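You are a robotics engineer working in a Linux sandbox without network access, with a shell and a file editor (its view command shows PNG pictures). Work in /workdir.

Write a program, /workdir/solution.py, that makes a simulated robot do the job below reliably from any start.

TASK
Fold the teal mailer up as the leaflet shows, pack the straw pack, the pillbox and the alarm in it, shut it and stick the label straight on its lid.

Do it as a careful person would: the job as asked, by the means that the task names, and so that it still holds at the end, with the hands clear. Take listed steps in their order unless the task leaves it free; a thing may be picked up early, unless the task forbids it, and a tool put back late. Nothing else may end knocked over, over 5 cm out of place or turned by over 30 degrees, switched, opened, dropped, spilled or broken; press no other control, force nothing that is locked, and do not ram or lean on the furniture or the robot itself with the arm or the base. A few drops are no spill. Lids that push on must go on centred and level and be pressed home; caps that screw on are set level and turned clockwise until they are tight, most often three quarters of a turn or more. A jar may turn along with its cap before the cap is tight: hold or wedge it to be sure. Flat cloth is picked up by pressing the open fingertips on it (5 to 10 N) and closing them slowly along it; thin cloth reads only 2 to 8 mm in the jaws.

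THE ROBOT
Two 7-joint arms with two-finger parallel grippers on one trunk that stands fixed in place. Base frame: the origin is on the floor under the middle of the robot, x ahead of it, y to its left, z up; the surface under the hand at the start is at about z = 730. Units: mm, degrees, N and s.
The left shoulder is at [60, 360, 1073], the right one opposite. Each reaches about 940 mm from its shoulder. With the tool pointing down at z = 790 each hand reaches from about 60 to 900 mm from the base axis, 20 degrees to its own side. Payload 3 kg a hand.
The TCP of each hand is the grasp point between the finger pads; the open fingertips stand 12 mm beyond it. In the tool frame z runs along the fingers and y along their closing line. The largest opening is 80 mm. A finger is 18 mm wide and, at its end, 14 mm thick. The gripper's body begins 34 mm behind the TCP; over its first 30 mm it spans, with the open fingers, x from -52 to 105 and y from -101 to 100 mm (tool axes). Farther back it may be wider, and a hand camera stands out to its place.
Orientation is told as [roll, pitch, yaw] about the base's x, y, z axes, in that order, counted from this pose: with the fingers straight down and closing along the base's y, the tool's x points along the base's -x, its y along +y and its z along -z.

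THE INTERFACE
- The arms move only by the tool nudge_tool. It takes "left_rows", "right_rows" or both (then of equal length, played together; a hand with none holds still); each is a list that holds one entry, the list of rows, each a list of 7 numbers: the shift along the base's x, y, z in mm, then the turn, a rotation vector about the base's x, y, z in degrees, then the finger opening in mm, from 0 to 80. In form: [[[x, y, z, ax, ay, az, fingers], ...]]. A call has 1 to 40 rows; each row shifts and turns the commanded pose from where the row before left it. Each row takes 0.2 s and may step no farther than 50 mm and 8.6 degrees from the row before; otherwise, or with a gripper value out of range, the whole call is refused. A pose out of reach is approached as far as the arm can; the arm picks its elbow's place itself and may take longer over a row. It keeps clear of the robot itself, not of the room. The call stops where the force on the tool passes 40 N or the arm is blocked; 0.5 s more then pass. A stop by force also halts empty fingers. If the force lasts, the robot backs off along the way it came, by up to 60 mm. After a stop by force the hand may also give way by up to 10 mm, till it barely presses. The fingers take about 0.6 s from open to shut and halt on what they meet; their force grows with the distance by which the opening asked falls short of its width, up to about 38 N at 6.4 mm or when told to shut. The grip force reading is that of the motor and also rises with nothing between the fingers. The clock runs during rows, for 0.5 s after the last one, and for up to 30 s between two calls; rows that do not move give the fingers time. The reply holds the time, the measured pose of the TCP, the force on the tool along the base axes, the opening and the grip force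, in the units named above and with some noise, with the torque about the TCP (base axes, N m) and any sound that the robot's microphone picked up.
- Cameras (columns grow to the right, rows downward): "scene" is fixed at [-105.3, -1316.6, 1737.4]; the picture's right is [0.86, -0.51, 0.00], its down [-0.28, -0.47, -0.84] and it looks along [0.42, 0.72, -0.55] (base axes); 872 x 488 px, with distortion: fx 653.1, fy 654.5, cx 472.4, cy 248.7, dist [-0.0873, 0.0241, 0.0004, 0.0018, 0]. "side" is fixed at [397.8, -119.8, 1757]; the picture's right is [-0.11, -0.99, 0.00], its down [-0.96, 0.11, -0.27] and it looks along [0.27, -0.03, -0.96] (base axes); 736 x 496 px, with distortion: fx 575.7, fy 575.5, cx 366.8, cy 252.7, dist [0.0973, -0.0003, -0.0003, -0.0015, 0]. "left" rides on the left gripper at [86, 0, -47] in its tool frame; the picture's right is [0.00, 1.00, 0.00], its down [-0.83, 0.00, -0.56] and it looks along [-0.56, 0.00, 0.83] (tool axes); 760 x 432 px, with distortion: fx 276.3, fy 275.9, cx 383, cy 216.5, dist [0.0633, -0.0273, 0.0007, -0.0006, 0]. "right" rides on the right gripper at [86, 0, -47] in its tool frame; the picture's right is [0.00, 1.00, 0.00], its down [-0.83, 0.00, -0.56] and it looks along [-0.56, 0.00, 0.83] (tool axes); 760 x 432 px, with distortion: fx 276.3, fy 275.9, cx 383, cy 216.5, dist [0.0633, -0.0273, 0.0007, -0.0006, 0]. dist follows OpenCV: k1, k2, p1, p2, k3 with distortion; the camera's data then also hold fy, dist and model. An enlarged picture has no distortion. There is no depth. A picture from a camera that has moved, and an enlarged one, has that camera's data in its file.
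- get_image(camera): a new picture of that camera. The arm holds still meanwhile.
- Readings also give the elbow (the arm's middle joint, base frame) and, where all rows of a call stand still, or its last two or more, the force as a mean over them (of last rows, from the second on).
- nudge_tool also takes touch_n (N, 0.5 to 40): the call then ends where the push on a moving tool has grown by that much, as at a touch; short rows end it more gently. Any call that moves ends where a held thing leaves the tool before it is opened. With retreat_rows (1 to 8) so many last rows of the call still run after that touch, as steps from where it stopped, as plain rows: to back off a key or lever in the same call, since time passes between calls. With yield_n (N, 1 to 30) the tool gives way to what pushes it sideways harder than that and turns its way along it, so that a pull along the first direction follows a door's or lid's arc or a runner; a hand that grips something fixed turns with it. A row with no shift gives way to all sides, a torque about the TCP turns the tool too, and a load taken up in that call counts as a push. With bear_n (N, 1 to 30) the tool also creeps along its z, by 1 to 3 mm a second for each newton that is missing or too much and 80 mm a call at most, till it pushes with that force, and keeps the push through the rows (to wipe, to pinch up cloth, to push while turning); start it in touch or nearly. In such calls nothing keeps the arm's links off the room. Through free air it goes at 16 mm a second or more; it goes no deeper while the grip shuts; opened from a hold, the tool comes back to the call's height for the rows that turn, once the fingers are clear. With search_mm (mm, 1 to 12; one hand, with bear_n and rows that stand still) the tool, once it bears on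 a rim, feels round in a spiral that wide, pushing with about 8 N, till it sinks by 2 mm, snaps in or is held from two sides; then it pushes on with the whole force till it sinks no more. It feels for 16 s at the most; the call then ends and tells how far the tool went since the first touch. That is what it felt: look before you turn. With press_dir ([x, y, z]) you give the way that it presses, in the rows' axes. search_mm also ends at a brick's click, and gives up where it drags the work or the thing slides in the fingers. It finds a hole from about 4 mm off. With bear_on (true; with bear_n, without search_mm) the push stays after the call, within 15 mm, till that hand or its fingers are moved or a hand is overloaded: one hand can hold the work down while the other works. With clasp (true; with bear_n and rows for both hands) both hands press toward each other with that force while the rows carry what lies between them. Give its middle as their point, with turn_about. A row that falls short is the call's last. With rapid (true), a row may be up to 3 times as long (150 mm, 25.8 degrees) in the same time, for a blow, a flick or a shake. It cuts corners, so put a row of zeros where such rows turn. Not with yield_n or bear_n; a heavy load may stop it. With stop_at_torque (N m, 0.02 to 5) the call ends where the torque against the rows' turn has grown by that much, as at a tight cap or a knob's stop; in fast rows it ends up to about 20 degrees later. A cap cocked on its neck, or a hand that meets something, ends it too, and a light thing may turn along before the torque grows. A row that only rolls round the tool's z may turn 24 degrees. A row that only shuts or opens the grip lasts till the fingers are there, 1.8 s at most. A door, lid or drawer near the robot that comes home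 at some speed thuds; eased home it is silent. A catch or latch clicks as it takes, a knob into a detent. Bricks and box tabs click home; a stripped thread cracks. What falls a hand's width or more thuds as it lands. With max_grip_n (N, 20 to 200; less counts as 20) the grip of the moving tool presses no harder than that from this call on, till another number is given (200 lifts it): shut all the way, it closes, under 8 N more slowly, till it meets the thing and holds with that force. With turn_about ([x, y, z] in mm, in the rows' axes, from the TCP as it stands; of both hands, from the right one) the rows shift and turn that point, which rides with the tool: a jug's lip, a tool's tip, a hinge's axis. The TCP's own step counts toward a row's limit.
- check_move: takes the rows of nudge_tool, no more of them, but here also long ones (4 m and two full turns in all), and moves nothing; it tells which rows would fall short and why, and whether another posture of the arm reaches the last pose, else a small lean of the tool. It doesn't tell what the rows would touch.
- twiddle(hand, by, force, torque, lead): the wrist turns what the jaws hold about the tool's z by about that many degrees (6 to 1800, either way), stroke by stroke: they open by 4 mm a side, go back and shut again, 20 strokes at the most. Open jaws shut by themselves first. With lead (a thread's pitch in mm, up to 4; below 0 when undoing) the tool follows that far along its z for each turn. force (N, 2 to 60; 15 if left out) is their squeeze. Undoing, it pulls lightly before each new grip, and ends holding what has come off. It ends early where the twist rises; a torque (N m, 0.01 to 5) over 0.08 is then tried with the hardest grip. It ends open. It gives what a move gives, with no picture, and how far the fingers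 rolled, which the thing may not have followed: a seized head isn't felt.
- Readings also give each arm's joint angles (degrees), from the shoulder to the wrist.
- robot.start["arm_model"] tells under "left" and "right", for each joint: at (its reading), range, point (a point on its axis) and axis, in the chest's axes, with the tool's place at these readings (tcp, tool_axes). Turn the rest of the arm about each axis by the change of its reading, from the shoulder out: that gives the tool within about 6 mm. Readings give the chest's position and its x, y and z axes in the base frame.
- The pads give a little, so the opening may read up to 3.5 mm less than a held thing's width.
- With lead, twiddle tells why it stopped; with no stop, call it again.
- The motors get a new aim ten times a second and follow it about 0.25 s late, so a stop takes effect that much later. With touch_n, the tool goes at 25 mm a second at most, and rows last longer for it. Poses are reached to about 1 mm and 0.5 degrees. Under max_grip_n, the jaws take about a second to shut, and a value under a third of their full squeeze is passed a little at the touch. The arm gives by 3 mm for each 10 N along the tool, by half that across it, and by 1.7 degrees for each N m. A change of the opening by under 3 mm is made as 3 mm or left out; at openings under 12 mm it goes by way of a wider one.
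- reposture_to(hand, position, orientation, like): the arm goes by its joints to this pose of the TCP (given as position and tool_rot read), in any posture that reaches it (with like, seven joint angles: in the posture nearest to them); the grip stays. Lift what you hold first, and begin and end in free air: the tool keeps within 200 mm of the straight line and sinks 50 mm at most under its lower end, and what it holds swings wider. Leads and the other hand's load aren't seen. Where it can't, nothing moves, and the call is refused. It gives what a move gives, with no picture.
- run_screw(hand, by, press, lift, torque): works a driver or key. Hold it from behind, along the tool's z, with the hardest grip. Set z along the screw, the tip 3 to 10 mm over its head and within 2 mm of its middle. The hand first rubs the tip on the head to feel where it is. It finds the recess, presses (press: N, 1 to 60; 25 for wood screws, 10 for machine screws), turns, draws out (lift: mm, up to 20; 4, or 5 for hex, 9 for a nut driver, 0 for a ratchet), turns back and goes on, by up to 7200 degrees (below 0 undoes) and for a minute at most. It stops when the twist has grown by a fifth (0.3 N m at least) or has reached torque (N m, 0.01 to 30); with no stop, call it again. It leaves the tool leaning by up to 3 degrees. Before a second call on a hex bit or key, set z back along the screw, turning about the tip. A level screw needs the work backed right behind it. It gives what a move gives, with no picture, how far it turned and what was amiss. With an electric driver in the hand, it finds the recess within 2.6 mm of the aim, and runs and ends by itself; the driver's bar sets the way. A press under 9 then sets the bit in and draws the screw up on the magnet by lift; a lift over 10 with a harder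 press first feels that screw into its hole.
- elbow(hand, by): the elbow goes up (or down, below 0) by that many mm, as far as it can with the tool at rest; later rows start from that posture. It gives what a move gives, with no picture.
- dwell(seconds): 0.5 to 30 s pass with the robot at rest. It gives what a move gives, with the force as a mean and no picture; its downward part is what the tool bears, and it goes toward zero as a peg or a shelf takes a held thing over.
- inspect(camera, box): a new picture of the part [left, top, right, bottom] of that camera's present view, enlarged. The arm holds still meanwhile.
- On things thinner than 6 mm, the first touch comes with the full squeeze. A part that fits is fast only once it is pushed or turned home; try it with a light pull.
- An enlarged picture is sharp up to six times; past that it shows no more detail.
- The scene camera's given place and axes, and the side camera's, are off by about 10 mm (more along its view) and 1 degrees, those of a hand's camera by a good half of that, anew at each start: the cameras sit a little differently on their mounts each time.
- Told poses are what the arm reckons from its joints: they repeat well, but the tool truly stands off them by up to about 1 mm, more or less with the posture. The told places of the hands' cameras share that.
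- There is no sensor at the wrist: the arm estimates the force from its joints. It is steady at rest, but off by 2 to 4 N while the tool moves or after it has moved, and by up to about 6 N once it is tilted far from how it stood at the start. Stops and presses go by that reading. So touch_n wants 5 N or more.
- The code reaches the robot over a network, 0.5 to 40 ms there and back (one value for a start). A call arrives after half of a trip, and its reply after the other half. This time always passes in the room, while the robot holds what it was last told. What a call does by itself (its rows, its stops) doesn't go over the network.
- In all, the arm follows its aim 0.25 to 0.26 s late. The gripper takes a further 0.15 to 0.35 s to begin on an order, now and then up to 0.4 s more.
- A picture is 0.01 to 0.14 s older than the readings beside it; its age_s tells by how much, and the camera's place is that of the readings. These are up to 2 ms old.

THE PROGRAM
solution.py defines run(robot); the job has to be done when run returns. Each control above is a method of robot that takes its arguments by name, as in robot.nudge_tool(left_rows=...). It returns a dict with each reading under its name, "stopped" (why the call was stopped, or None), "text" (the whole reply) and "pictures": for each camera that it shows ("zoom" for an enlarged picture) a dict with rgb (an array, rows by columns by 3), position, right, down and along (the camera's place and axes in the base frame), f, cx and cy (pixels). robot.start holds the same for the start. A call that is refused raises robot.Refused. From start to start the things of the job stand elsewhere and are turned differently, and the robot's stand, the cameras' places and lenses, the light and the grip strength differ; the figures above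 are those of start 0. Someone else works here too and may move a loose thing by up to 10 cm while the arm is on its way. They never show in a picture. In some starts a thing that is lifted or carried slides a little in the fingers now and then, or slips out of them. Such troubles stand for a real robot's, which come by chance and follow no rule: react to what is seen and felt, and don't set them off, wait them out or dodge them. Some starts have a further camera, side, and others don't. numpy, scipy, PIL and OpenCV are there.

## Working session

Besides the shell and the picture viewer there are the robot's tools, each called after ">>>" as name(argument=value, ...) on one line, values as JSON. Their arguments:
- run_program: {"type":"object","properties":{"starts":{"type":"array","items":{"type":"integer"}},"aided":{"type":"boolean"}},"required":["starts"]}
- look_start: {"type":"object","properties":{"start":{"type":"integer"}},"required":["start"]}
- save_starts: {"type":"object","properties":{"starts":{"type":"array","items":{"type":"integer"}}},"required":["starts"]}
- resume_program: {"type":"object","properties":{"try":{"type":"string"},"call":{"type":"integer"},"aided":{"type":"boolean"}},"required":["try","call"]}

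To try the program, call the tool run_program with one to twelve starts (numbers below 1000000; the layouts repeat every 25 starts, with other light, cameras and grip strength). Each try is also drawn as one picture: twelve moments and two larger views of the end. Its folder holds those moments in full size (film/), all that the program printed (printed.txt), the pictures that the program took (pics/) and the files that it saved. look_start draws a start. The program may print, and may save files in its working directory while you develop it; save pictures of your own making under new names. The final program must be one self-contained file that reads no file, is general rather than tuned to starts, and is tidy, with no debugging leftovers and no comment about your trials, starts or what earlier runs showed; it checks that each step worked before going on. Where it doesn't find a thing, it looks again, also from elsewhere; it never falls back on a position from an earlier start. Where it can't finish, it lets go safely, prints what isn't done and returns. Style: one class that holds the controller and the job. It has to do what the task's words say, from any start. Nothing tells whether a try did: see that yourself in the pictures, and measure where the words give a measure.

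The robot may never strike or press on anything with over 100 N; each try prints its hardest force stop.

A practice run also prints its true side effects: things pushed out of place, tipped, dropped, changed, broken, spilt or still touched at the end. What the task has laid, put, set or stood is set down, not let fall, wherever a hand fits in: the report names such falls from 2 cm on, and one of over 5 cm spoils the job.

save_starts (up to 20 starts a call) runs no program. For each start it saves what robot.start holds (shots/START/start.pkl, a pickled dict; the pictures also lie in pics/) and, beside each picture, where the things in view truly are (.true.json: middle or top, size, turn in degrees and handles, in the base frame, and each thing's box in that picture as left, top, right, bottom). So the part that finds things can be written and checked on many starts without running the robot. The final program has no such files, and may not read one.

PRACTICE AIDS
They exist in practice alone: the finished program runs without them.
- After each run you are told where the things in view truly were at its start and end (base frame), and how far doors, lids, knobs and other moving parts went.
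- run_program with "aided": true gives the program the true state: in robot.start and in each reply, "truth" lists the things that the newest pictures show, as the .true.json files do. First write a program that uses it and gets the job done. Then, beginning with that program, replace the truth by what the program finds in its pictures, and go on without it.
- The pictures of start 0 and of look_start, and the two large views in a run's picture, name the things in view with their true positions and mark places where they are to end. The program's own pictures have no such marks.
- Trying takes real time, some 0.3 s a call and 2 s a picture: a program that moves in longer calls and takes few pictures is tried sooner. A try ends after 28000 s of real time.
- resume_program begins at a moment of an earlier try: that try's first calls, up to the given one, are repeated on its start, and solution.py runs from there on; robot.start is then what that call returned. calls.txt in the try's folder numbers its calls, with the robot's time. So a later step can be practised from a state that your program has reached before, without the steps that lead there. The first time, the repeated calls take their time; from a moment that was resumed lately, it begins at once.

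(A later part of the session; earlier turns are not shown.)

```bash
cd /workdir; cat src/b_arm.py; cat src/c_paths.py | sed -n 1,400p
```

```text
# ---------------------------------------------------------------------------- hands and arms

def tool(camera, lean=0.0, toward=0.0):
    """Tool axes by headings: the camera's side of the hand, and where the hand leans."""
    cos, sin = cos_sin(toward)
    return turn([-lean * sin, lean * cos, 0]) @ turn([0, 0, camera - 180]) @ TOOL_DOWN


def leaning(right, forward, camera=-90):
    """Tool axes for a hand that leans to the right and toward the front wall."""
    return tool(camera, np.hypot(right, forward), np.degrees(np.arctan2(-forward, right)))


def pose(point, axes, jaws, on=(0, 0, TIP)):
    """The pose that puts a point on the tool, by default the tip, at a point."""
    return np.array(point, float) - axes @ on, axes, jaws


def lifted(start, height, jaws=None):
    return start[0] + height * UP, start[1], start[2] if jaws is None else jaws


def moved(start, shift):
    return start[0] + shift, start[1], start[2]


def gripping(start, jaws):
    return start[0], start[1], jaws


def withdrawn(start, distance):
    """A pose drawn back along its own fingers."""
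    return start[0] - distance * start[1][:, 2], start[1], start[2]


def swung_about(start, point, vector):
    """A pose carried along by a turn about a point."""
    return point + turn(vector) @ (start[0] - point), turn(vector) @ start[1], start[2]


def tip_at(start, height):
    """A pose moved up or down, so that upright fingertips would be at a height over the table."""
    return lifted(start, TABLE + height + TIP - start[0][2])


def overhead(start, height=TRAVEL):
    return max(start, tip_at(start, height), key=lambda step: step[0][2])


def posed(place, poses, side=1):
    """Poses of a thing's own frame in the base frame; mirrored for the left side."""
    origin, axes = frame(place)
    return [(origin + axes @ (tcp * [side, 1, 1]), axes @ (spin * [[side], [1], [1]] * [1, side, 1]), jaws)
            for tcp, spin, jaws in poses]


def heading(hand, axes):
    """How far a hand is turned from the middle of its range, in which its camera is outward."""
    return wrap(np.degrees(np.arctan2(axes[1, 0], axes[0, 0])) - (90 if hand == 'left' else -100))


def winding(start, goal, spot, yaw):
    """Poses from one to another by way of a spot, where they turn about the upright by a given angle."""
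    rest = turn_between(turn(yaw * UP) @ start[1], goal[1])
    turning = [(spot, turn(part * rest) @ turn(part * yaw * UP) @ start[1], start[2]) for part in np.linspace(0, 1, 9)]
    return [start, *turning, gripping(goal, start[2])]


def divided(starts, paths, speed, spin):
    """Cuts the paths of one or both hands into poses that lie one row apart."""
    steps, starts = [], dict(starts)
    for goals in zip(*paths.values()):
        legs = {}
        for hand, (tcp, axes, jaws) in zip(paths, goals):
            start, start_axes, _ = starts[hand]
            yaw = heading(hand, axes) - heading(hand, start_axes)
            yaw = yaw * UP * (120 < abs(yaw) < 280)
            legs[hand] = tcp - start, yaw, turn_between(turn(yaw) @ start_axes, axes), jaws
        count = max(int(max(np.linalg.norm(shift) / speed, (abs(yaw[2]) + np.linalg.norm(rest)) / spin) + 0.999)
                    for shift, yaw, rest, _ in legs.values())
        for part in np.linspace(0, 1, max(count, 1) + 1)[1:]:
            steps.append({hand: (starts[hand][0] + part * shift,
                                 turn(part * rest) @ turn(part * yaw) @ starts[hand][1], jaws)
                          for hand, (shift, yaw, rest, jaws) in legs.items()})
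        starts.update(steps[-1])
    return steps


def finger_corners(jaws, sign):
    return np.array([(side * x, sign * (jaws / 2 + y), z) for side in (1, -1) for x, y, z in (
        (9, 0, TIP), (9, 14, TIP), (10.5, 26, -24), (10.5, 26, -40), (10.5, 11, -40), (9, 0, -8))])


CUBE = np.indices((2, 2, 2)).reshape(3, -1).T * 2 - 1
# Boxes as their lowest and highest corners. The first of each set widens with the jaws.
HAND_BOXES = np.array([((-10, -19, -34), (10, 19, TIP)), ((-22, -101, -112), (22, 101, -34)),
                       ((-52, -14, -90), (0, 14, -45)), ((28, -17, -104), (112, 17, -45)),
                       ((-44, -44, -290), (44, 44, -105))], float)
LOADED_BOXES = np.vstack([HAND_BOXES, [((-85, -22, -8), (85, 22, TIP + 10))]])
BLANK_BOXES = np.array([((-228, -53, 0), (228, 53, 30)), ((-138, -114, 0), (138, 205, 30)),
                        ((-78, 0, 0), (78, 272, 30)), ((-175, -95, 0), (175, 95, 30))], float)
TRAY_BOXES = np.array([((-228, -53, 0), (228, 53, 30)), ((-140, -70, 0), (140, 70, 70)),
                       ((-136, 0, 60), (136, 110, 150))], float)


def box_gap(boxes, poses, points):
    """How near some boxes, carried through poses, come to points; below zero they touch."""
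    origins, axes, jaws = (np.array(column) for column in zip(*poses))
    local = (points - origins[:, None]) @ axes
    gaps = []
    for number, (low, high) in enumerate(boxes):
        half = (high - low) / 2 + (number == 0) * jaws[:, None, None] * [0, 0.5, 0]
        gaps.append((np.abs(local - (low + high) / 2) - half).max(-1).min())
    return min(gaps)


def sweep_gap(sweep, points):
    """The same for a sweep: a list of (boxes, poses)."""
    return min(box_gap(boxes, poses, points) for boxes, poses in sweep)


def sliding(boxes, *places):
    """The sweep of the mailer along a route."""
    return [(boxes, [(*frame(place), 0) for leg in zip(places, places[1:]) for place in between(*leg)])]


def block_points(place, size):
    rim = rim_samples(rectangle(*size[:2]), 12)[0]
    return placed(place, np.vstack([at_height(rim, z) for z in np.arange(size[3], 0, -25)]))


def leaflet_points(place):
    across, up = np.mgrid[0:1:22j, 0.03:1:12j].reshape(2, -1, 1)
    return placed(place, LEAFLET[0] + across * (LEAFLET[1] - LEAFLET[0]) + up * (LEAFLET[3] - LEAFLET[0]))


def lowest_corner(axes, jaws):
    """The point of the fingertips that meets a level surface first."""
    corners = np.array([(x, y, TIP) for x in (-9, 9) for y in (-jaws / 2 - 14, jaws / 2 + 14)])
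    heights = corners @ axes[2]
    return corners[heights < heights.min() + 0.3].mean(0)


def arm_model(start, hand):
    told = start['arm_model'][hand]
    chest, chest_axes = np.array(start['chest position']), np.array(start['chest axes'])
    axes = np.array(told['axis']) @ chest_axes
    axes /= np.linalg.norm(axes, axis=1, keepdims=True)
    tool_axes = Rotation.from_matrix((np.array(told['tool_axes']) @ chest_axes).T).as_matrix()
    return dict(at=np.array(told['at']), range=np.array(told['range']), axes=axes,
                cross=np.array([np.cross(np.eye(3), axis) for axis in axes]),
                points=chest + np.array(told['point']) @ chest_axes, tool=tool_axes,
                tcp=chest + np.array(told['tcp']) @ chest_axes, sign=1 if hand == 'right' else -1)


def forward(arm, postures):
    """For rows of joint angles: the joints' points and axes, the TCP and the tool's axes."""
    spin, shift = np.tile(np.eye(3), (len(postures), 1, 1)), np.zeros((len(postures), 3))
    points, axes = [], []
    for j, cross in enumerate(arm['cross']):
        cos, sin = cos_sin((postures[:, j] - arm['at'][j])[:, None, None])
        points.append(spin @ arm['points'][j] + shift)
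        axes.append(spin @ arm['axes'][j])
        spin = spin @ (np.eye(3) + sin * cross + (1 - cos) * (cross @ cross))
        shift = points[-1] - spin @ arm['points'][j]
    return np.stack(points, 1), np.stack(axes, 1), spin @ arm['tcp'] + shift, spin @ arm['tool']


def step_toward(arm, postures, tcp, tool_axes):
    """The smallest change of the joints toward a pose, as the arm's own controller makes it."""
    points, axes, now, spin = forward(arm, postures)
    error = np.c_[(tcp - now) / 300,
                  Rotation.from_matrix(tool_axes @ spin.transpose(0, 2, 1)).as_rotvec()]
    rates = np.concatenate([np.cross(axes, now[:, None] - points) / 300, axes], 2)
    gram = rates.transpose(0, 2, 1) @ rates + 1e-5 * np.eye(6)
    change = np.degrees(rates @ np.linalg.solve(gram, error[..., None]))[..., 0]
    return postures + np.clip(change, -20, 20)


def follow(arm, postures, path):
    """The postures that the arm has at each pose of a path, for several that it may start in."""
    _, _, tcps, spins = forward(arm, postures[:1])
    start, start_axes, passed = tcps[0], spins[0], [postures]
    for tcp, axes, _ in path:
        swing = turn_between(start_axes, axes)
        count = int(max(np.linalg.norm(tcp - start) / 12, np.linalg.norm(swing) / 2.5) + 0.95)
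        for i in range(1, count + 1):
            postures = step_toward(arm, postures, start + (tcp - start) * i / count,
                                   turn(swing * i / count) @ start_axes)
        passed.append(postures)
        start, start_axes = tcp, axes
    return np.array(passed)


def overreach(arm, poses):
    """By how much the wrist, in the worst of some poses, is too far from the shoulder or too near."""
    x, y, z = np.array([(tcp - arm['points'][0]) @ axes for tcp, axes, _ in poses]).T
    spans = np.hypot(np.hypot(x, y) - 88, z - 208)
    return max(spans.max() - 708, 262 - spans.min())


def postures_for(arm, tcp, axes, near, count=60):
    """Postures that reach a pose, found from a given one and from others spread over the range."""
    low, high = arm['range'].T
    postures = np.random.default_rng(0).uniform(0, 1, (count, 7))
    postures = low + (high - low) * (0.5 + (postures - 0.5) * [0.6, 0.4, 0.5, 0.5, 0.8, 0.5, 0.8])
    postures[:, 1] += 30
    postures[0] = near
    for _ in range(40):
        postures = np.clip(step_toward(arm, postures, tcp, axes), low + 1, high - 1)
    _, _, tcps, spins = forward(arm, postures)
    return postures[(np.linalg.norm(tcps - tcp, axis=1) < 1) & (np.abs(spins - axes).max((1, 2)) < 0.01)]


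def joint_room(arm, postures):
    return np.minimum(postures - arm['range'][:, 0], arm['range'][:, 1] - postures).min(-1)


def elbow_swings(arm, posture):
    """The chain of postures in which the tool stays where it is, and this one's number in it."""
    _, _, tcp, spin = forward(arm, posture[None])
    chains = []
    for sign in (1, -1):
        now, way, chain = posture[None], sign * np.array([-1.0, 0, 1, 0, 0, 0, 0]), []
        for i in range(1, 61):
            points, axes, _, _ = forward(arm, now)
            free = np.linalg.svd(np.c_[np.cross(axes[0], tcp - points[0]) / 300, axes[0]].T)[2][-1]
            way = free * np.sign(free @ way)
            now = step_toward(arm, now + 4 * way, tcp[0], spin[0])
            if joint_room(arm, now)[0] < min(8, joint_room(arm, posture)):
                break
            if i % 3 == 0:
                chain.append(step_toward(arm, now, tcp[0], spin[0])[0])
        chains.append(chain)
    return np.array(chains[1][::-1] + [posture] + chains[0]), len(chains[1])


def shortfall(value, wanted):
    return np.maximum(wanted - value, 0)


def crowding(gap):
    """The cost of a gap between the arms."""
    return 4 * shortfall(gap, 35) + 0.5 * shortfall(gap, 70)


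BALL_RADII = np.array([75, 60, 60, 38, 40, 50, 52, 52, 48, 50, 47, 36, 36])
FOREARM = np.arange(len(BALL_RADII)) < 8    # the balls whose places depend on the elbow's


def arm_balls(arm, postures):
    """Middles of the balls that stand for the arm, from the elbow to the hand."""
    points, axes, tcp, spin = forward(arm, postures.reshape(-1, 7))
    wrist, along, bulge = points[:, 4], arm['sign'] * axes[:, 4], arm['sign'] * axes[:, 5]
    balls = [points[:, 3]]
    balls += [wrist - back * along + out * bulge for back, out in (
        (300, 0), (230, 0), (150, 62), (80, 78), (0, 88), (0, 40), (0, -10))]
    balls += [tcp + spin @ [0, y, -back] for y, back in ((0, 247), (0, 182), (0, 117), (70, 70), (-70, 70))]
    return np.stack(balls, 1).reshape(*postures.shape[:-1], len(BALL_RADII), 3)


def arm_gap(first, second):
    """The narrowest gap between the balls of two arms, but for those between their hands."""
    apart = np.linalg.norm(first[..., :, None, :] - second[..., None, :, :], axis=-1)
    return (apart - BALL_RADII[:, None] - BALL_RADII)[..., FOREARM[:, None] | FOREARM].min(-1)


# ---------------------------------------------------------------------------- the hands' paths
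# A path is a dict of strokes; a stroke is (poses in the mailer's frame, mm a row, degrees a row).

def resting_on(point, axes, jaws):
    return pose(point, axes, jaws, lowest_corner(axes, jaws))


REST = pose((170, 0, TRAVEL), tool(0, 12, 0), 80)
ASIDE = moved(REST, (55, 0, 0))
# Ways to hold the mailer down: the pose at the touch, and the force.
HOLDS = {'beside the floor': (resting_on((100, 21, CARD), tool(90, 21, 90), 80), 24),
         'outer wall': (resting_on((147, 0, CARD), tool(0, 20, 0), 50), 20),
         'top of the front wall': (pose((55, -57, 63.5), leaning(-15, 0), 0, (0, 95, -34)), 19),
         'top of the side wall': (pose((86.5, -15, 65.2), tool(0), 0, (-52, 0, -45)), 20)}


def poses_of(path):
    return [step for poses, _, _ in path.values() for step in poses]


def working(place, stage):
    """The sweep of both hands through the poses of a stage of the work."""
    return [(HAND_BOXES, posed(place, poses, side)) for side, poses in stage.items()]


def caging(corner, camera, z=0.8, out=0):
    """Shut fingertips in a corner of the blank's outline, between an ear and a side."""
    tip = np.array((153, 63.5) if camera % 180 else (148, 68.5)) + out
    return pose((*corner * tip, z), tool(camera), 0)


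def grips_for(name):
    """Ways to grip an item, in its own frame: (pose, width, awkwardness). Only 0 to 10 can pack."""
    length, width = THINGS[name][0][:2]
    ways = [(camera, width, shift) for camera in (0, 180) for shift in (0, -18, 18)]
    ways += [(camera, length, 0) for camera in (90, 270) if length < 70]
    return [(pose((shift, 0, 8), tool(camera, lean, camera + 180), min(span + 18, 80)), span,
             abs(shift) / 4 + lean + 25 * (span != width))
            for camera, span, shift in ways for lean in (0, 20, 32, 44)]


def front_wall_path():
    """One pad hooks the wall where it overhangs the table, raises it and bends it well over."""
    def hook(out, z, lean, jaws, depth):
        return pose((58, -51.5 - out, z), tool(0, lean, -90), jaws, (0, jaws / 2, TIP - depth))

    def swung(angle):
        cos, sin = cos_sin(angle)
        length, depth = (62.5, np.interp(angle, [30, 90], [6, 12])) if angle <= 90 else (50, 0)
        return hook(length * cos + HALF * sin - np.interp(angle, [0, 15, 40, 80], [3.2, 4.4, 3, 0]),
                    HALF + length * sin - HALF * cos, np.interp(angle, [50, 90], [18, 5]),
                    np.interp(angle, [90, 135], [80, 30]), depth)

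    return dict(approach=([hook(76, 60, 18, 80, 6), hook(76, 14, 18, 80, 6)], 25, 8),
                touch=([hook(71, 0, 18, 80, 6), hook(59.5, 0, 18, 80, 6)], 2, 8),
                lift=([swung(angle) for angle in (4, 8, 14, 20, 30, 40, 50, 60, 70, 80, 90)], 3, 8),
< truncated lines 326-336 >
...ed(start, angle, pivot):
    """A pose that rides with the mailer while its right side is tilted up about the line X = pivot."""
    return swung_about(start, np.array([pivot, 0, 0.0]), [0, -angle, 0])


def tilting(start, angles, pivot):
    """The same for the hand of the other side, through some angles."""
    return [tilted(start, -angle, -pivot) for angle in angles]


def finely(rows, parts):
    """The rows of a table, with further ones put in between them."""
    return np.array([np.interp(np.arange(0, len(rows) - 0.99, 1 / parts), range(len(rows)), column)
                     for column in np.transpose(rows)]).T


BACK_CLAMP = clamp(0, -20, -10, 7)
BACK_PIVOT = -215
EAR_CLAMP = clamp(0, 66, 12, 6)


def back_raising(wall=0, lid=0):
    """The mailer's tilt, and the slopes of the back wall and the lid, while these are raised."""
    rows = [(tilt, max(wall, low), slope) for tilt, low, slope in ((21, 12, 22), (16, 30, 38), (8, 50, 50))
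            if slope > lid + 5]
    return finely([(np.interp(lid, [22, 38, 55], [21, 16, 0]), wall, lid), *rows, (0, 70, 52)], 3)


def wing_pinch(wall, lid, jaws=0):
    """Fingers that come from the side onto a wing, for given slopes of the back wall and the lid."""
    cos, sin = cos_sin(wall)
    ridge = np.array([0, 51.5 + 63 * cos, HALF + 63 * sin])
    return swung_about(pose(ridge + [104, 0, 57], tool(0, 50, 0), jaws), ridge, [lid - 90, 0, 0])


def back_wall_path(raising):
    """Pinches a wing of the lid while the mailer is tilted; bends the back wall well over under the
    hand that holds the front wall, and then the lid upright again."""
    def through(*slopes):
        return [wing_pinch(*pair) for pair in finely(slopes, 3)]

    rise = [tilted(wing_pinch(wall, lid), tilt, BACK_PIVOT) for tilt, wall, lid in raising]
    entry, rest = gripping(rise[0], 80), wing_pinch(85, 73, 40)
    return dict(approach=([lifted(withdrawn(entry, 65), 110), withdrawn(entry, 65)], 25, 8),
                enter=([entry], 10, 8),
                rise=(rise, 7, 4),
                bend=(through((70, 52), (100, 51), (125, 47), (151, 47)), 4, 4),
                right=(through((140, 46), (105, 49), (75, 56), (68, 74), (68, 92)), 6, 4),
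                ease=(through((68, 92), (76, 78), (85, 73)), 6, 4),
                leave=([withdrawn(rest, 55), lifted(withdrawn(rest, 55), 100)], 20, 8))


def righting_path(wall=68, lid=65):
    """Sets the back wall upright again after it has given way."""
    entry, rest = wing_pinch(wall, lid, 70), wing_pinch(87, 81, 40)
    return dict(approach=([lifted(withdrawn(entry, 65), 60), withdrawn(entry, 65), entry], 15, 8),
                bend=([wing_pinch(91, 85)], 4, 4),
                ease=([gripping(rest, 0)], 4, 4),
                leave=([withdrawn(rest, 55), lifted(withdrawn(rest, 55), 100)], 20, 8))


def ear_push(end, angle, length, z, axes, jaws, fingers, height):
    """The pose in which fingers touch the ear at the front (end -1) or back (1) from outside."""
    cos, sin = cos_sin(angle)
    along, inward = np.array([cos, -end * sin, 0]), np.array([-sin, -end * cos, 0])
    corners = np.array([(side * (9 + up / 24), finger * (jaws / 2 + out * (14 + up / 3)), TIP - up)
                        for side in (1, -1) for finger in fingers for out in (0, 1) for up in (0, height)])
    lead = corners @ axes.T @ inward
    weights = np.exp(lead - lead.max())
    tcp = [90, end * 52.5, 0] + length * along - HALF * inward - axes @ (weights @ corners / weights.sum())
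    tcp[2] += z - min((tcp + axes @ [0, finger * (jaws / 2 + 7), TIP])[2] for finger in fingers)
    return tcp, axes, jaws


EAR_BENDS = (0, 15, 32, 50, 70, 90, 108, 125, 140, 155, 165)


def back_ear_path(wall=84, ear=0):
    """One finger reaches behind the ear, under the lid's wing, and sweeps it well inward."""
    def push(angle, out=0, up=0):
        yaw, lean, z, jaws = (np.interp(angle, (-16, 15, 50, 90, 125, 155), values) for values in (
            (0, 0, -30, -70, -90, -90), (37, 30, 25, 25, 26, 30), (30, 30, 33, 35, 35, 36), (80, 64, 34, 34, 34, 34)))
        return ear_push(1, angle, 38 + out, z + up, tool(yaw, lean, yaw), jaws, (-1,), 14)

    behind = 8 + 0.55 * (90 - wall) - 45 * cos_sin(min(ear, -12))[1]
    return dict(approach=([moved(push(0, out, up), (0, behind, 0)) for out, up in ((55, 50), (30, 5), (3, 0))], 20, 8),
                bend=([push(angle) for angle in EAR_BENDS], 6, 5),
                leave=([push(140, -6), push(118, -12), push(104, -14, 6), push(104, -14, 70)], 10, 8))


def front_ear_path():
    def push(angle, up=0):
        right, forward, length, z = (np.interp(angle, (0, 45, 90, 130, 155), values) for values in (
            (8, 20, 21, 15, 12), (14, 12, 6, 6, 6), (41, 41, 37, 33, 35), (26, 28, 29, 28, 27)))
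        return ear_push(-1, angle, length, z + up, leaning(right, forward), 0, (1, -1), 18)

    return dict(approach=([push(-36, 70), push(-36)], 20, 8),
                bend=([push(angle) for angle in EAR_BENDS], 6, 5),
                leave=([push(angle) for angle in (140, 115, 90, 70)] + [push(70, 70)], 10, 8))


SIDE_LENGTH = 131               # from the outer wall's crease to the end of the inner wall


def roll_path(raised=0):
    """Raises a side unless it is raised already, rolls its inner wall over the ears, and pinches
    the double wall together. The pinch leans inward, which lifts the inner wall's tab along."""
    def tip(out, z, lean=22, depth=0):
        return pose((93.3 + out, -15, z), tool(0, lean, 0), 0, (-9, 0, TIP - depth))

    def heel(x, z, lean, jaws):
        return pose((x, -22, z), leaning(lean, 11), jaws, (0, jaws / 2 + 14, TIP))

    def pad(x, z, jaws, lean=0, forward=0, finger=1):
        return pose((x, -22, z), leaning(lean, forward), jaws, (0, finger * jaws / 2, TIP))

    def outer_pad(x, z, jaws=80, lean=22, forward=11):
        return pad(x, z, jaws, lean, forward, -1)

    pinch = [pad(68, 24, 32, -6), pad(76, 22, 23, -13)] + [pad(83, 22, 8, -13)] * 4 + [pad(85.3, 25, 8)] * 4
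    ending = dict(pinch=(pinch, 4, 4), leave=([pad(72, 100, 36, 0, 10), pose((190, -40, 130), tool(-60), 36)], 15, 8))
    if raised:
        x, z = np.array([118, -8]) + 63 * np.array(cos_sin(raised))
        return dict(approach=([outer_pad(x + 15, 130), outer_pad(x, min(z, 45))], 20, 8),
                    over=([outer_pad(118, 45), outer_pad(96, 45)] + [outer_pad(96, 45, 58)] * 4
                          + [outer_pad(96, 37, 52, 11, 6), outer_pad(96, 29, 44, 0, 0)], 4, 4), **ending)
    lift = [tip(*(SIDE_LENGTH + 1) * np.array(cos_sin(angle)), 24, 20) for angle in (14, 20, 30, 42, 55)]
    over = ((118, 107, 22, 40), (93, 110, 22, 80), (72, 107, 22, 80), (56, 95, 22, 80),
            (45, 80, 22, 80), (40, 73, 21, 80))
    return dict(approach=([tip(SIDE_LENGTH + 16, 120), tip(SIDE_LENGTH + 16, 30)], 25, 8),
                wedge=([tip(SIDE_LENGTH + 16, 14), lift[0]], 6, 8),
                lift=(lift + [pose((162, -18, 88), leaning(24, 7, -45), 0), heel(143, 97, 22, 0)], 6, 6),
                over=([heel(*point) for point in over], 4, 8),
                down=([pad(50, 52, 56, 14, 8), pad(54, 38, 48, 6, 3), pad(60, 29, 44)], 4, 8), **ending)


def lid_point(x, tilt, up, flap=0, along=0, out=0):
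    """A point up the lid, which tilts forward from upright, and along its flap; out of their faces."""
    (cos, sin), (flap_cos, flap_sin) = cos_sin(tilt), cos_sin(tilt + flap)
    return np.array([x, 51.5 - up * sin - along * flap_sin + out * flap_cos,
                     63 + HALF + up * cos + along * flap_cos + out * flap_sin])


FLAP_BEND = 118                 # the flap keeps some spring, which is what holds the lid shut
FLAP_REST = 0.6 * FLAP_BEND
SHUT = {'lid': 90, 'tuck flap': 90}


def flap_path(lid=-12, bent=0):
    """Pinches the tuck flap, and bends it forward while it takes the lid back out of the way."""
    def pinch(tilt, flap, jaws=0, along=35):
        return pose(lid_point(20, tilt, 100, flap, along), tool(0, tilt + flap, -90), jaws)

    bend = ((-20, 24), (-35, 44), (-52, 64), (-68, 82), (-80, 95), (-90, 106), (-101, FLAP_BEND))
    return dict(approach=([pinch(lid, bent, 70, 90), pinch(lid, bent, 70)], 20, 8),
                bend=([pinch(tilt, flap) for tilt, flap in bend if tilt < lid or flap == FLAP_BEND], 8, 4),
                ease=([pinch(-80, 94), pinch(-62, FLAP_REST + 2)], 8, 4),
                leave=([pinch(-62, FLAP_REST + 2, 30, 100)], 20, 8))


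def wing_path():
    """One pad hooks a wing of the lid, which leans back, and bends it well over the lid."""
    def hook(out, z, lean, jaws, tilt=0, up=42, back=28):
        lid, axes = turn([32 + tilt, 0, 0]), leaning(lean, -back)
        tcp, _, _ = pose((82 + out, up, z), axes, jaws, (0, -jaws / 2, TIP))
        return lid_point(0, 0, 0) + lid @ tcp, lid @ axes, jaws

    def swung(angle, tilt=0):
        lean = np.interp(angle, [0, 60], [32, 43])
        cos, sin = cos_sin(angle)
        inward = np.array(cos_sin(90 - lean) if angle < 90 - lean else (cos, sin))
        out, z = (54 * np.array([cos, sin]) - 12 * inward
                  + np.interp(angle, [120, 160], [HALF, 7]) * np.array([sin, -cos]))
        return hook(out, z, lean, np.interp(angle, [30, 90], [80, 40]), tilt,
                    np.interp(angle, [60, 130], [42, 37]), np.interp(angle, [100, 160], [28, 14]))

    bend = ((0, 0), (20, 3), (40, 3), (60, 3), (80, 2), (100, 0), (120, -3), (135, -6), (148, -9), (158, -11))
    return dict(approach=([hook(66, 70, 32, 80), hook(58, -22, 32, 80), hook(47, -22, 32, 80)], 20, 8),
                bend=([swung(*angles) for angles in bend], 6, 5),
                leave=([swung(135, -5), swung(110, -2), swung(85), hook(16, 44, 43, 40), hook(60, 90, 35, 40)], 12, 8))


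def packing_path(shift, width, z):
    """Takes an item, gripped 8 mm over its foot, down between the front wall and the lid."""
    lean = 10 if z < 30 else 6
    low = max(z + 9 + width / 2 * cos_sin(lean)[1], 27)

    def tip(y, height, jaws=0):
        return pose((shift, y, height), tool(0, lean, -90), jaws)

    return dict(bring=([tip(-30, 130)], 25, 8),
                approach=([tip(-15, 95), tip(3, low + 25)], 15, 8),
                lower=([tip(3, low)], 4, 8),
                leave=([tip(3, low + 25, width + 6), tip(-15, 95, width + 6), tip(-40, 170, width + 6)], 15, 8))


def lid_raising_path():
    """The fingers push the lid from behind, far enough forward that it stays about upright."""
    def push(tilt, lean, depth, up=101):
        return pose(lid_point(25, tilt, up, out=HALF), tool(-90, lean, 90), 0, (9, 0, TIP - depth))

    return dict(approach=([push(-40, 20, -90, 150), push(-76, 20, 12, 115), push(-76, 20, 12)], 25, 8),
                bend=([push(tilt, 20, 14) for tilt in (-60, -45, -30)] + [push(-18, 15, 14), push(0, 10, 0, 82)]
                      + [push(tilt, 5, 0, 80) for tilt in (20, 35, 50)], 7, 4),
                leave=([push(tilt, 5, 0, 80) for tilt in (35, 20, 0)] + [push(-5, 5, 0, 170)], 15, 8))


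def closing_path(jaws=46):
    """The fingers straddle the flap's crease, curl the flap in past the front wall and push it home."""
    def straddle(tilt, flap, below):
        rear = lid_point(-15, tilt, 100 - below, out=HALF)
        front = min((lid_point(-15, tilt, 100, flap, along, HALF) for along in np.arange(20, 56, 0.25)),
                    key=lambda point: abs(np.linalg.norm(point - rear) - jaws))
        _, y, z = rear - front
        return pose((rear + front) / 2, tool(0, np.degrees(np.arctan2(z, y)), -90), jaws)

    def push(tilt, lean, below):
        return pose(lid_point(-15, tilt, 100 - below, out=HALF), tool(0, lean, -90), jaws, (0, -jaws / 2, TIP))

    curl = [straddle(*angles) for angles in (
        (8, FLAP_REST, 14), (20, FLAP_REST + 4, 20), (30, 85, 27), (38, 100, 35),
        (44, 110, 41), (50, 115, 44), (56, 115, 45), (62, 114, 45))]
    home = [push(*angles) for angles in ((64, 20, 40), (66, 8, 34), (70, -5, 30), (78, -12, 28), (86, -12, 28))]
    tcp, axes, _ = curl[0]
    return dict(approach=([(tcp + [0, 25, 90], axes, jaws), (tcp + [0, 25, 6], axes, jaws)], 25, 8),
                curl=(curl, 4, 4), home=(home, 4, 4))


def peeling_path(lean=45):
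    """In the label's frame: the lower pad carries the end of the tab up along its arc while the jaws
    close on it; then the label is peeled off. It aims 1 mm short, as a tab that is too deep in jams."""
    axes, root = tool(0, lean, -90), np.array([0, LABEL_TAB - 41, FEEDER[3] + 1])

    def under(angle, jaws):
        end = root + LABEL_TAB * np.array([0, -1, 1]) * (0, *cos_sin(angle))
        return pose(end, axes, jaws, (0, -np.sign(axes[2, 1]) * jaws / 2, TIP - LABEL_GRIP))

    entry = lifted(under(0, 42), -6)
    return dict(approach=([moved(entry, (0, -25, 90)), moved(entry, (0, -25, 0))], 15, 8),
                enter=([entry], 4, 8),
                pinch=([under(0, 42), under(15, 30), under(30, 13)] + [under(lean, 0)] * 2, 2, 8),
                peel=([pose((0, y, FEEDER[3] + z), axes, 0)
                       for y, z in ((-18, 26), (-5, 48), (5, 70), (5, 110))], 4, 8))


def laying_path():
    """Lowers the hanging label till its far end lies on the lid; draws the fingers off its tab."""
    def tip(y, z, jaws=0):
        return pose((LABEL_X, y, LID_TOP + z), tool(0, 52, -90), jaws, (0, 0, TIP - 4))

    return dict(approach=([tip(-9, 130), tip(-9, 58)], 15, 8),
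                lay=([tip(-9.3, 44.5), tip(-17.5, 31), tip(-21.5, 19)], 3, 8),
                release=([tip(-17.5, 24, 13)] * 4, 3, 8),
                leave=([tip(-25, 26, 13), tip(-40, 30, 13), tip(-60, 34, 13)], 3, 8),
                away=([tip(-70, 130, 13)], 25, 8))


# The peeled label in the tool's frame; the left hand's hold on it, and the pose from which that hand sees it.
LABEL_HELD = np.array([(x, y, TIP - LABEL_GRIP + z) for x in (-27.5, 27.5) for y, z in ((0, 0), (0, 26), (7, 80))])
LABEL_PIN = resting_on((LABEL_X, 32, LID_TOP), tool(90, 32, 90), 0)
LABEL_WATCH = moved(LABEL_PIN, (0, 58, 80))


def stage_poses(*uses):
    """All poses that the right (1) and the left hand (-1) pass, from (side, poses) pairs."""
    return {side: [step for other, poses in uses if other == side for step in poses] for side in SIDES}


def holding(*names):
    return [HOLDS[name][0] for name in names]


WALL_STAGE = stage_poses((1, holding('beside the floor') + tilting(BACK_CLAMP, back_raising()[:, 0], BACK_PIVOT)),
                         (-1, poses_of(front_wall_path()) + poses_of(back_wall_path(back_raising()))))
TRAY_STAGE = stage_poses(
    *[(side, poses_of(path)) for side in SIDES
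      for path in (back_ear_path(), righting_path(), front_ear_path(), roll_path())],
    *[(side, holding('outer wall') + [clamp(), EAR_CLAMP]) for side in SIDES])
LID_STAGE = stage_poses(
    *[(side, poses_of(wing_path())) for side in SIDES],
    (1, holding('top of the front wall', 'top of the side wall') + poses_of(laying_path())),
    (-1, poses_of(flap_path()) + poses_of(lid_raising_path())))
```

```bash
cd /workdir; cat src/f_see.py; grep -n "FEEDER\|LABEL_TAB" src/a_head.py
```

```text
    # ------------------------------------------------------------------------ seeing

    def picture(self, hand):
        """A new view from a hand's camera, its colours balanced on the table's."""
        shot = self.robot.get_image(camera=hand)['pictures'][hand]
        rgb = shot['rgb'].astype(np.float32)
        if hand not in self.gains:
            card = (rgb[..., 1] - rgb[..., 0] > 0.2 * (rgb[..., 1] + rgb[..., 0] + 10)).astype(np.uint8)
            card = cv2.morphologyEx(card, cv2.MORPH_OPEN, np.ones((21, 21)))
            around = cv2.dilate(card, np.ones((35, 35))) > cv2.dilate(card, np.ones((13, 13)))
            if around.sum() > 2000:
                colour = np.median(rgb[around], 0)
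                self.gains[hand] = (COLOURS['table'] / colour).astype(np.float32)
        rgb *= self.gains.get(hand, 1)
        green = rgb[..., 1] - rgb[..., 0]
        teal = cv2.GaussianBlur(green - 0.14 * (rgb[..., 1] + rgb[..., 0]), (0, 0), 0.8) > 1.5
        view = {'hand': hand, 'rgb': rgb, 'green': green, 'teal': teal.astype(np.uint8),
                'colours': name_colours(rgb), 'free': np.ones(teal.shape, np.uint8),
                'told eye': np.array(shot['position']),
                'told axes': np.array([shot['right'], shot['down'], shot['along']]),
                'focal': np.array([shot['f'], shot.get('fy', shot['f'])]),
                'centre': np.array([shot['cx'], shot['cy']]), 'dist': shot.get('dist', np.zeros(5))}
        view = aim_view(view, self.mounts[hand])
        hide(view, self.robot_solids(hand) + ([] if self.leaflet is None else [placed(self.leaflet, LEAFLET)]))
        return view

    def robot_solids(self, viewer):
        """The parts of the robot that may show in the picture from a hand."""
        solids = []
        for hand in HANDS:
            tcp, axes, jaws = self.measured(hand)
            parts = [finger_corners(jaws, 1), finger_corners(jaws, -1)]
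            if hand != viewer:
                parts += [np.where(CUBE > 0, high, low) for low, high in HAND_BOXES[1:]]
                corners = np.vstack([np.eye(3), -np.eye(3), 0.58 * CUBE])
                balls = arm_balls(self.arms[hand], self.joints(hand))
                solids += [ball + 1.2 * radius * corners for ball, radius in zip(balls, BALL_RADII)]
            solids += [tcp + part @ axes.T for part in parts]
        return solids

    def search_mailer(self, views, places, hinges):
        """Roughly fits the place, from several guesses, and some hinges to the teal in the views."""
        votes = [cv2.resize((2.0 * view['teal'] - 1).astype(np.float32) * view['free'], None,
                            fx=0.5, fy=0.5, interpolation=cv2.INTER_AREA) for view in views]
        expected = np.array([self.fold[name] for name in hinges])

        def score(values):
            frames = panel_frames(values[:3], {**self.fold, **dict(zip(hinges, values[3:]))})
            teal = sum(overlap(vote, [project(view, face) for face in mailer_faces(view, frames)], 0.5)
                       for view, vote in zip(views, votes))
            return teal - 0.5 * np.abs(values[3:] - expected).sum()

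        found = [climb(lambda place: score(np.r_[place, expected]), place, (16, 16, 8), 1)
                 for place in places]
        values = np.r_[max(found, key=lambda pair: pair[1])[0], expected]
        for _ in range(2):
            for name, move in zip(hinges, np.eye(len(values))[3:]):
                angles = (values @ move, *range(-105 if name == 'lid' else 0, 136, 15))
                values = max((values + move * (angle - values @ move) for angle in angles), key=score)
            values, _ = climb(score, values, [4, 4, 2] + [8] * len(hinges), 1)
        self.place = values[:3]
        self.fold.update(zip(hinges, values[3:]))

    def fit_mailer(self, views, calibrate=False):
        """Fits the model's outline to the views; gives the share of it that they bear out."""
        hinges = sorted(self.bent)
        prior = np.r_[self.place, [self.fold[name] for name in hinges]]
        spread = np.r_[20, 20, 10, np.full(len(hinges), 4.0)]
        values = prior.copy()
        if calibrate:
            values = np.r_[values, self.mounts['left'], self.mounts['right']]
            prior, spread = np.r_[prior, np.zeros(12)], np.r_[spread, np.tile([0.7, 0.7, 0.7, 5, 5, 11], 2)]

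        def state(values):
            mounts = dict(zip(HANDS, values[-12:].reshape(2, 6))) if calibrate else self.mounts
            frames = panel_frames(values[:3], {**self.fold, **dict(zip(hinges, values[3:]))})
            return mounts, frames, [aim_view(view, mounts[view['hand']]) for view in views]

        def misses(values):
            _, frames, aimed = state(values)
            return np.concatenate([np.zeros(0)] + [
                np.sum((project(view, points @ frames[name][1].T + frames[name][0]) - seen) * normals, 1)
                for view, (found, _) in zip(aimed, edges) for name, points, normals, seen in found])

        for reach in (16, 12, 8, 8, 5, 3, 3, 3) if calibrate else (8, 5, 3, 3, 3):
            _, frames, aimed = state(values)
            edges = [mailer_edges(view, frames, reach) for view in aimed]
            values, miss = refine(misses, values, prior, spread, reach * 0.6)
        self.mounts = state(values)[0]
        self.place = np.r_[values[:2], wrap(values[2])]
        self.fold.update(zip(hinges, values[3:]))
        return (np.abs(miss) < 1.5).sum() / max(80, sum(expected for _, expected in edges))

    def plan_view(self, views, z, maps):
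        """The maps of the views, laid on a level plane over PLAN and averaged; NaN where unseen."""
        total, weight = 0, 0
        for view, image in zip(views, maps):
            pixels = project(view, np.dstack([PLAN, np.full(PLAN.shape[:2], z)]))
            free = sample(view['free'].astype(np.float32), pixels) > 0.99
            total, weight = total + sample(image.astype(np.float32), pixels) * free, weight + free
        return np.where(weight > 0, total / np.maximum(weight, 1), np.nan)

    def find_blank(self, views):
        """Finds the flat blank anywhere on the table."""
        teal = (self.plan_view(views, TABLE, [view['teal'] for view in views]) > 0.5).astype(np.uint8)
        depth = cv2.distanceTransform(cv2.morphologyEx(teal, cv2.MORPH_CLOSE, np.ones((3, 3))), cv2.DIST_L2, 5)
        middle = PLAN[np.unravel_index(depth.argmax(), depth.shape)]
        self.search_mailer(views, [(*placed((*middle, yaw), (0, -20)), yaw) for yaw in range(0, 360, 30)], [])

    def find_edges(self, views):
        """The x of the table's near edge and the y of its left one, or None: the floor is greyer."""
        def last_rise(strip):
            levels = np.ma.median(np.ma.masked_invalid(strip), 1).filled(np.nan)
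            levels[np.isfinite(strip).sum(1) < 15] = np.nan
            rises = np.nan_to_num(np.convolve(levels, [1, 1, 1, 1, 0, -1, -1, -1, -1], 'valid') / 4)
            peaks = np.flatnonzero((rises > 0.055) & (rises == cv2.dilate(rises, np.ones(11)).ravel()))
            return (peaks[-1] + 4) * PLAN_STEP if len(peaks) else None

        warmths = [np.log((view['rgb'][..., 0] + 5) / (view['rgb'][..., 2] + 5)) for view in views]
        bare = [{**view, 'free': view['free'] * cv2.erode(np.uint8(warmth > 0.05), np.ones((5, 5)))}
                for view, warmth in zip(views, warmths)]
        warmth = self.plan_view(bare, TABLE, warmths)
        xs, ys = PLAN[:, 0, 0], PLAN[0, :, 1]
        front = last_rise(warmth[xs < 560][:, np.abs(ys) < 400])
        if front is None:
            return None, None
        left = last_rise(warmth[np.abs(xs - xs[0] - front - 190) < 170][:, ys > 300].T[::-1])
        return xs[0] + front, left and ys[-1] - left

    def find_leaflet(self, views):
        """The leaflet stands at the back: white and teal, with bare table before it and beside it."""
        votes = [colour_votes(view, 'white teal green', 'grey black') for view in views]
        bare = [colour_votes(view, 'table', 'teal') for view in views]
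        before = at_height(rectangle(440, 24) - (0, 14), 0)

        def score(place):
            if not 400 < place[0] - self.edge < 580:
                return -np.inf
            return (covered(views, votes, placed(place, LEAFLET * [1, 0.3, 0.3]))
                    + covered(views, bare, placed(place, before)))

        return max((climb(score, (self.edge + 490, y, -90), (32, 32, 8), 3) for y in (-200, 0, 200)),
                   key=lambda found: found[1])[0]

    def find_thing(self, name, views, about=None):
        """The place of an item or of the label, anywhere or about a place; None if it doesn't show."""
        size, colours, marks, surround = THINGS[name]
        own, marked, around, table = (
            np.nan_to_num(self.plan_view(views, TABLE + size[3], [coloured(view, names) for view in views]))
            for names in (colours, marks, surround, 'table teal'))
        on_table = (cv2.blur(table, (75, 75)) > 0.15) & (PLAN[..., 0] > self.edge)
        on_table &= np.linalg.norm(PLAN, axis=-1) < 1080
        if about is not None:
            on_table &= np.linalg.norm(PLAN - about[:2], axis=-1) < 130
        best, place = 0.25, None
        for yaw in range(0, 180, 15):
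            inner = plan_patch(*size[:2], yaw)
            ring = plan_patch(size[0] + 44, size[1] + 44, yaw) - plan_patch(size[0] + 14, size[1] + 14, yaw)
            score = cv2.filter2D(own, -1, inner / inner.sum()) * cv2.filter2D(around, -1, ring / ring.sum())
            score *= on_table & (cv2.filter2D(marked, -1, inner / inner.sum()) > 0.06)
            if score.max() > best:
                best, place = score.max(), (*PLAN[np.unravel_index(score.argmax(), score.shape)], yaw)
        if place is None:
            return None
        place, _ = fit_solid(views, colours, lambda place: placed(place, block_corners(size)), place, (8, 8, 8))
        if name != 'label':
            return place
        dark, turned = max((filled(views, f'{surround} white',
                                   placed(feeder_of(place - [0, 0, turned]), block_corners(FEEDER))), turned)
                           for turned in (0, 180))
        return place - [0, 0, turned] if dark > 0.6 else None

    def find_held(self, colours, views, hand, corners):
        """How far a thing in the jaws has slid along the tool's x and z and turned about its y."""
        tcp, axes, _ = self.measured(hand)

        def corners_at(slide):
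            return tcp + (corners @ turn([0, slide[2], 0]).T + [slide[0], 0, slide[1]]) @ axes.T

        slide, share = fit_solid(views, colours, corners_at, (0, 0, 0), (6, 3, 4))
        return slide if share > 0.42 else None

    def find_ear(self, ear):
        """The angle of an ear, by its brown top edge in the newest view from its side."""
        view = next(view for view in self.views if ear.startswith(view['hand']))
        brown = cv2.GaussianBlur(np.clip(view['rgb'][..., 0] / (view['rgb'][..., 1] + 5), 0, 0.9), (0, 0), 0.7)
        panel = PANELS[ear]
        top = panel['normals'][:, 1] * np.sign(panel['rim'][:, 1]) > 0.5
        points, beyond = at_height(panel['rim'][top], HALF), at_height(panel['normals'][top], 0)

        def score(angle):
            shift, axes = panel_frames(self.place, {**self.fold, ear: angle})[ear]
            pixels, normals = unit_normals(view, points @ axes.T + shift,
                                           np.cross(UP, beyond) @ axes.T, beyond @ axes.T)
            across = sample(brown, pixels[:, None] + np.arange(-6, 7)[:, None] * normals[:, None])
            ridges = across[:, 4:-4] - np.maximum(across[:, :-8], across[:, 8:])
            return np.maximum(ridges, 0).mean(0).max()

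        angle = max(range(20, 141, 4), key=score)
        self.bent.discard(ear)
        self.fold[ear] = angle if score(angle) > 0.06 else min(self.fold[ear], 0.0)
        return self.fold[ear]

    def overview(self, x):
        """Four views from high over the table."""
        self.move({hand: [overhead(self.aim[hand], 400)] for hand in HANDS})
        views = []
        for lean in (22, -3):
            self.move({hand: [pose((x, -200 * side, TABLE + 400), tool(180, lean, 0), 0)]
                       for side, hand in SIDES.items()})
            views += [self.picture(hand) for hand in HANDS]
        return views

    def survey(self):
        """Finds the table's edges, the leaflet, the blank and the things; calibrates on the blank."""
        for x in (430, 500, 380):
            views = self.overview(x)
            self.edge, _ = self.find_edges(views)
            if self.edge is None:
                continue
            self.leaflet = self.find_leaflet(views)
            for view in views:
                hide(view, [placed(self.leaflet, LEAFLET)])
            self.find_blank(views)
            middle = placed(self.place, (0, 78))
            for over in (pose((130, 0, TRAVEL), tool(0), 0), pose((160, -30, TRAVEL), tool(45, 10, -135), 0)):
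                self.move({hand: posed((min(middle[0], 680), middle[1], -90), [over], side)
                           for side, hand in SIDES.items()})
                views += [self.picture(hand) for hand in HANDS]
            if self.fit_mailer(views, calibrate=True) < 0.5:
                self.mounts = {hand: np.zeros(6) for hand in HANDS}
                continue
            views = [aim_view(view, self.mounts[view['hand']]) for view in views]
            self.edge, self.left_edge = self.find_edges(views[:4])
            self.things = {name: self.find_thing(name, views) for name in THINGS}
            if self.edge is not None and all(place is not None for place in self.things.values()):
                self.left_edge = self.left_edge or max(self.item_points(name)[:, 1].max() for name in ITEMS) + 30
                self.leaflet = self.find_leaflet(views)
                self.fixtures = np.vstack([leaflet_points(self.leaflet),
                                           block_points(feeder_of(self.things['label']), FEEDER)])
                return
        raise RuntimeError('not everything was found')

    def search(self, name):
        """Looks all over the table for a thing that is no longer where it was; tells whether it shows."""
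        self.rest()
        for x in (430, 520):
            place = self.find_thing(name, self.overview(x))
            found = place is not None and self.off_mailer(place)
            if found:
                self.things[name] = place
                break
        self.rest()
        return found

    def locate(self, name):
        if not self.search(name):
            raise RuntimeError(f'the {name} is not in sight')

    def look(self, expected=()):
        """From rest: finds the mailer, the angles of some creases whatever they are, and moved items."""
        self.fold.update(expected)
        self.bent.update(expected)
        place, fold = self.place, dict(self.fold)
        for aside in (0, 70, -40):
            self.rest(aside)
            views = [self.picture(hand) for hand in HANDS]
            guesses = [place] + [place + (*70 * np.array(cos_sin(way)), 0) for way in range(0, 360, 60) if aside]
            self.search_mailer(views, guesses, list(expected))
            if self.fit_mailer(views) > 0.45:
                break
            self.place, self.fold = place, dict(fold)
        else:
            raise RuntimeError('the mailer does not look as it should')
        for name in self.loose_items():
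            if filled(views, 'table', placed(self.things[name], block_corners(THINGS[name][0]))) > 0.6:
                seen = self.find_thing(name, views, self.things[name])
                if seen is not None and self.off_mailer(seen):
                    self.things[name] = seen
        self.views = views

    def loose_items(self):
        return [name for name in ITEMS if name in self.things]

    def off_mailer(self, place):
        """Whether a place lies outside the walls, as far as these stand."""
        return (self.fold['back wall'] < 45
                or distance_outside(placed(self.place, rectangle(190, 110)), [place[:2]])[0] > 0)
44:FEEDER = (120, 118, 0, 75)
48:LABEL_TAB = 26                  # the stiff end of the label that overhangs the peel bar
```

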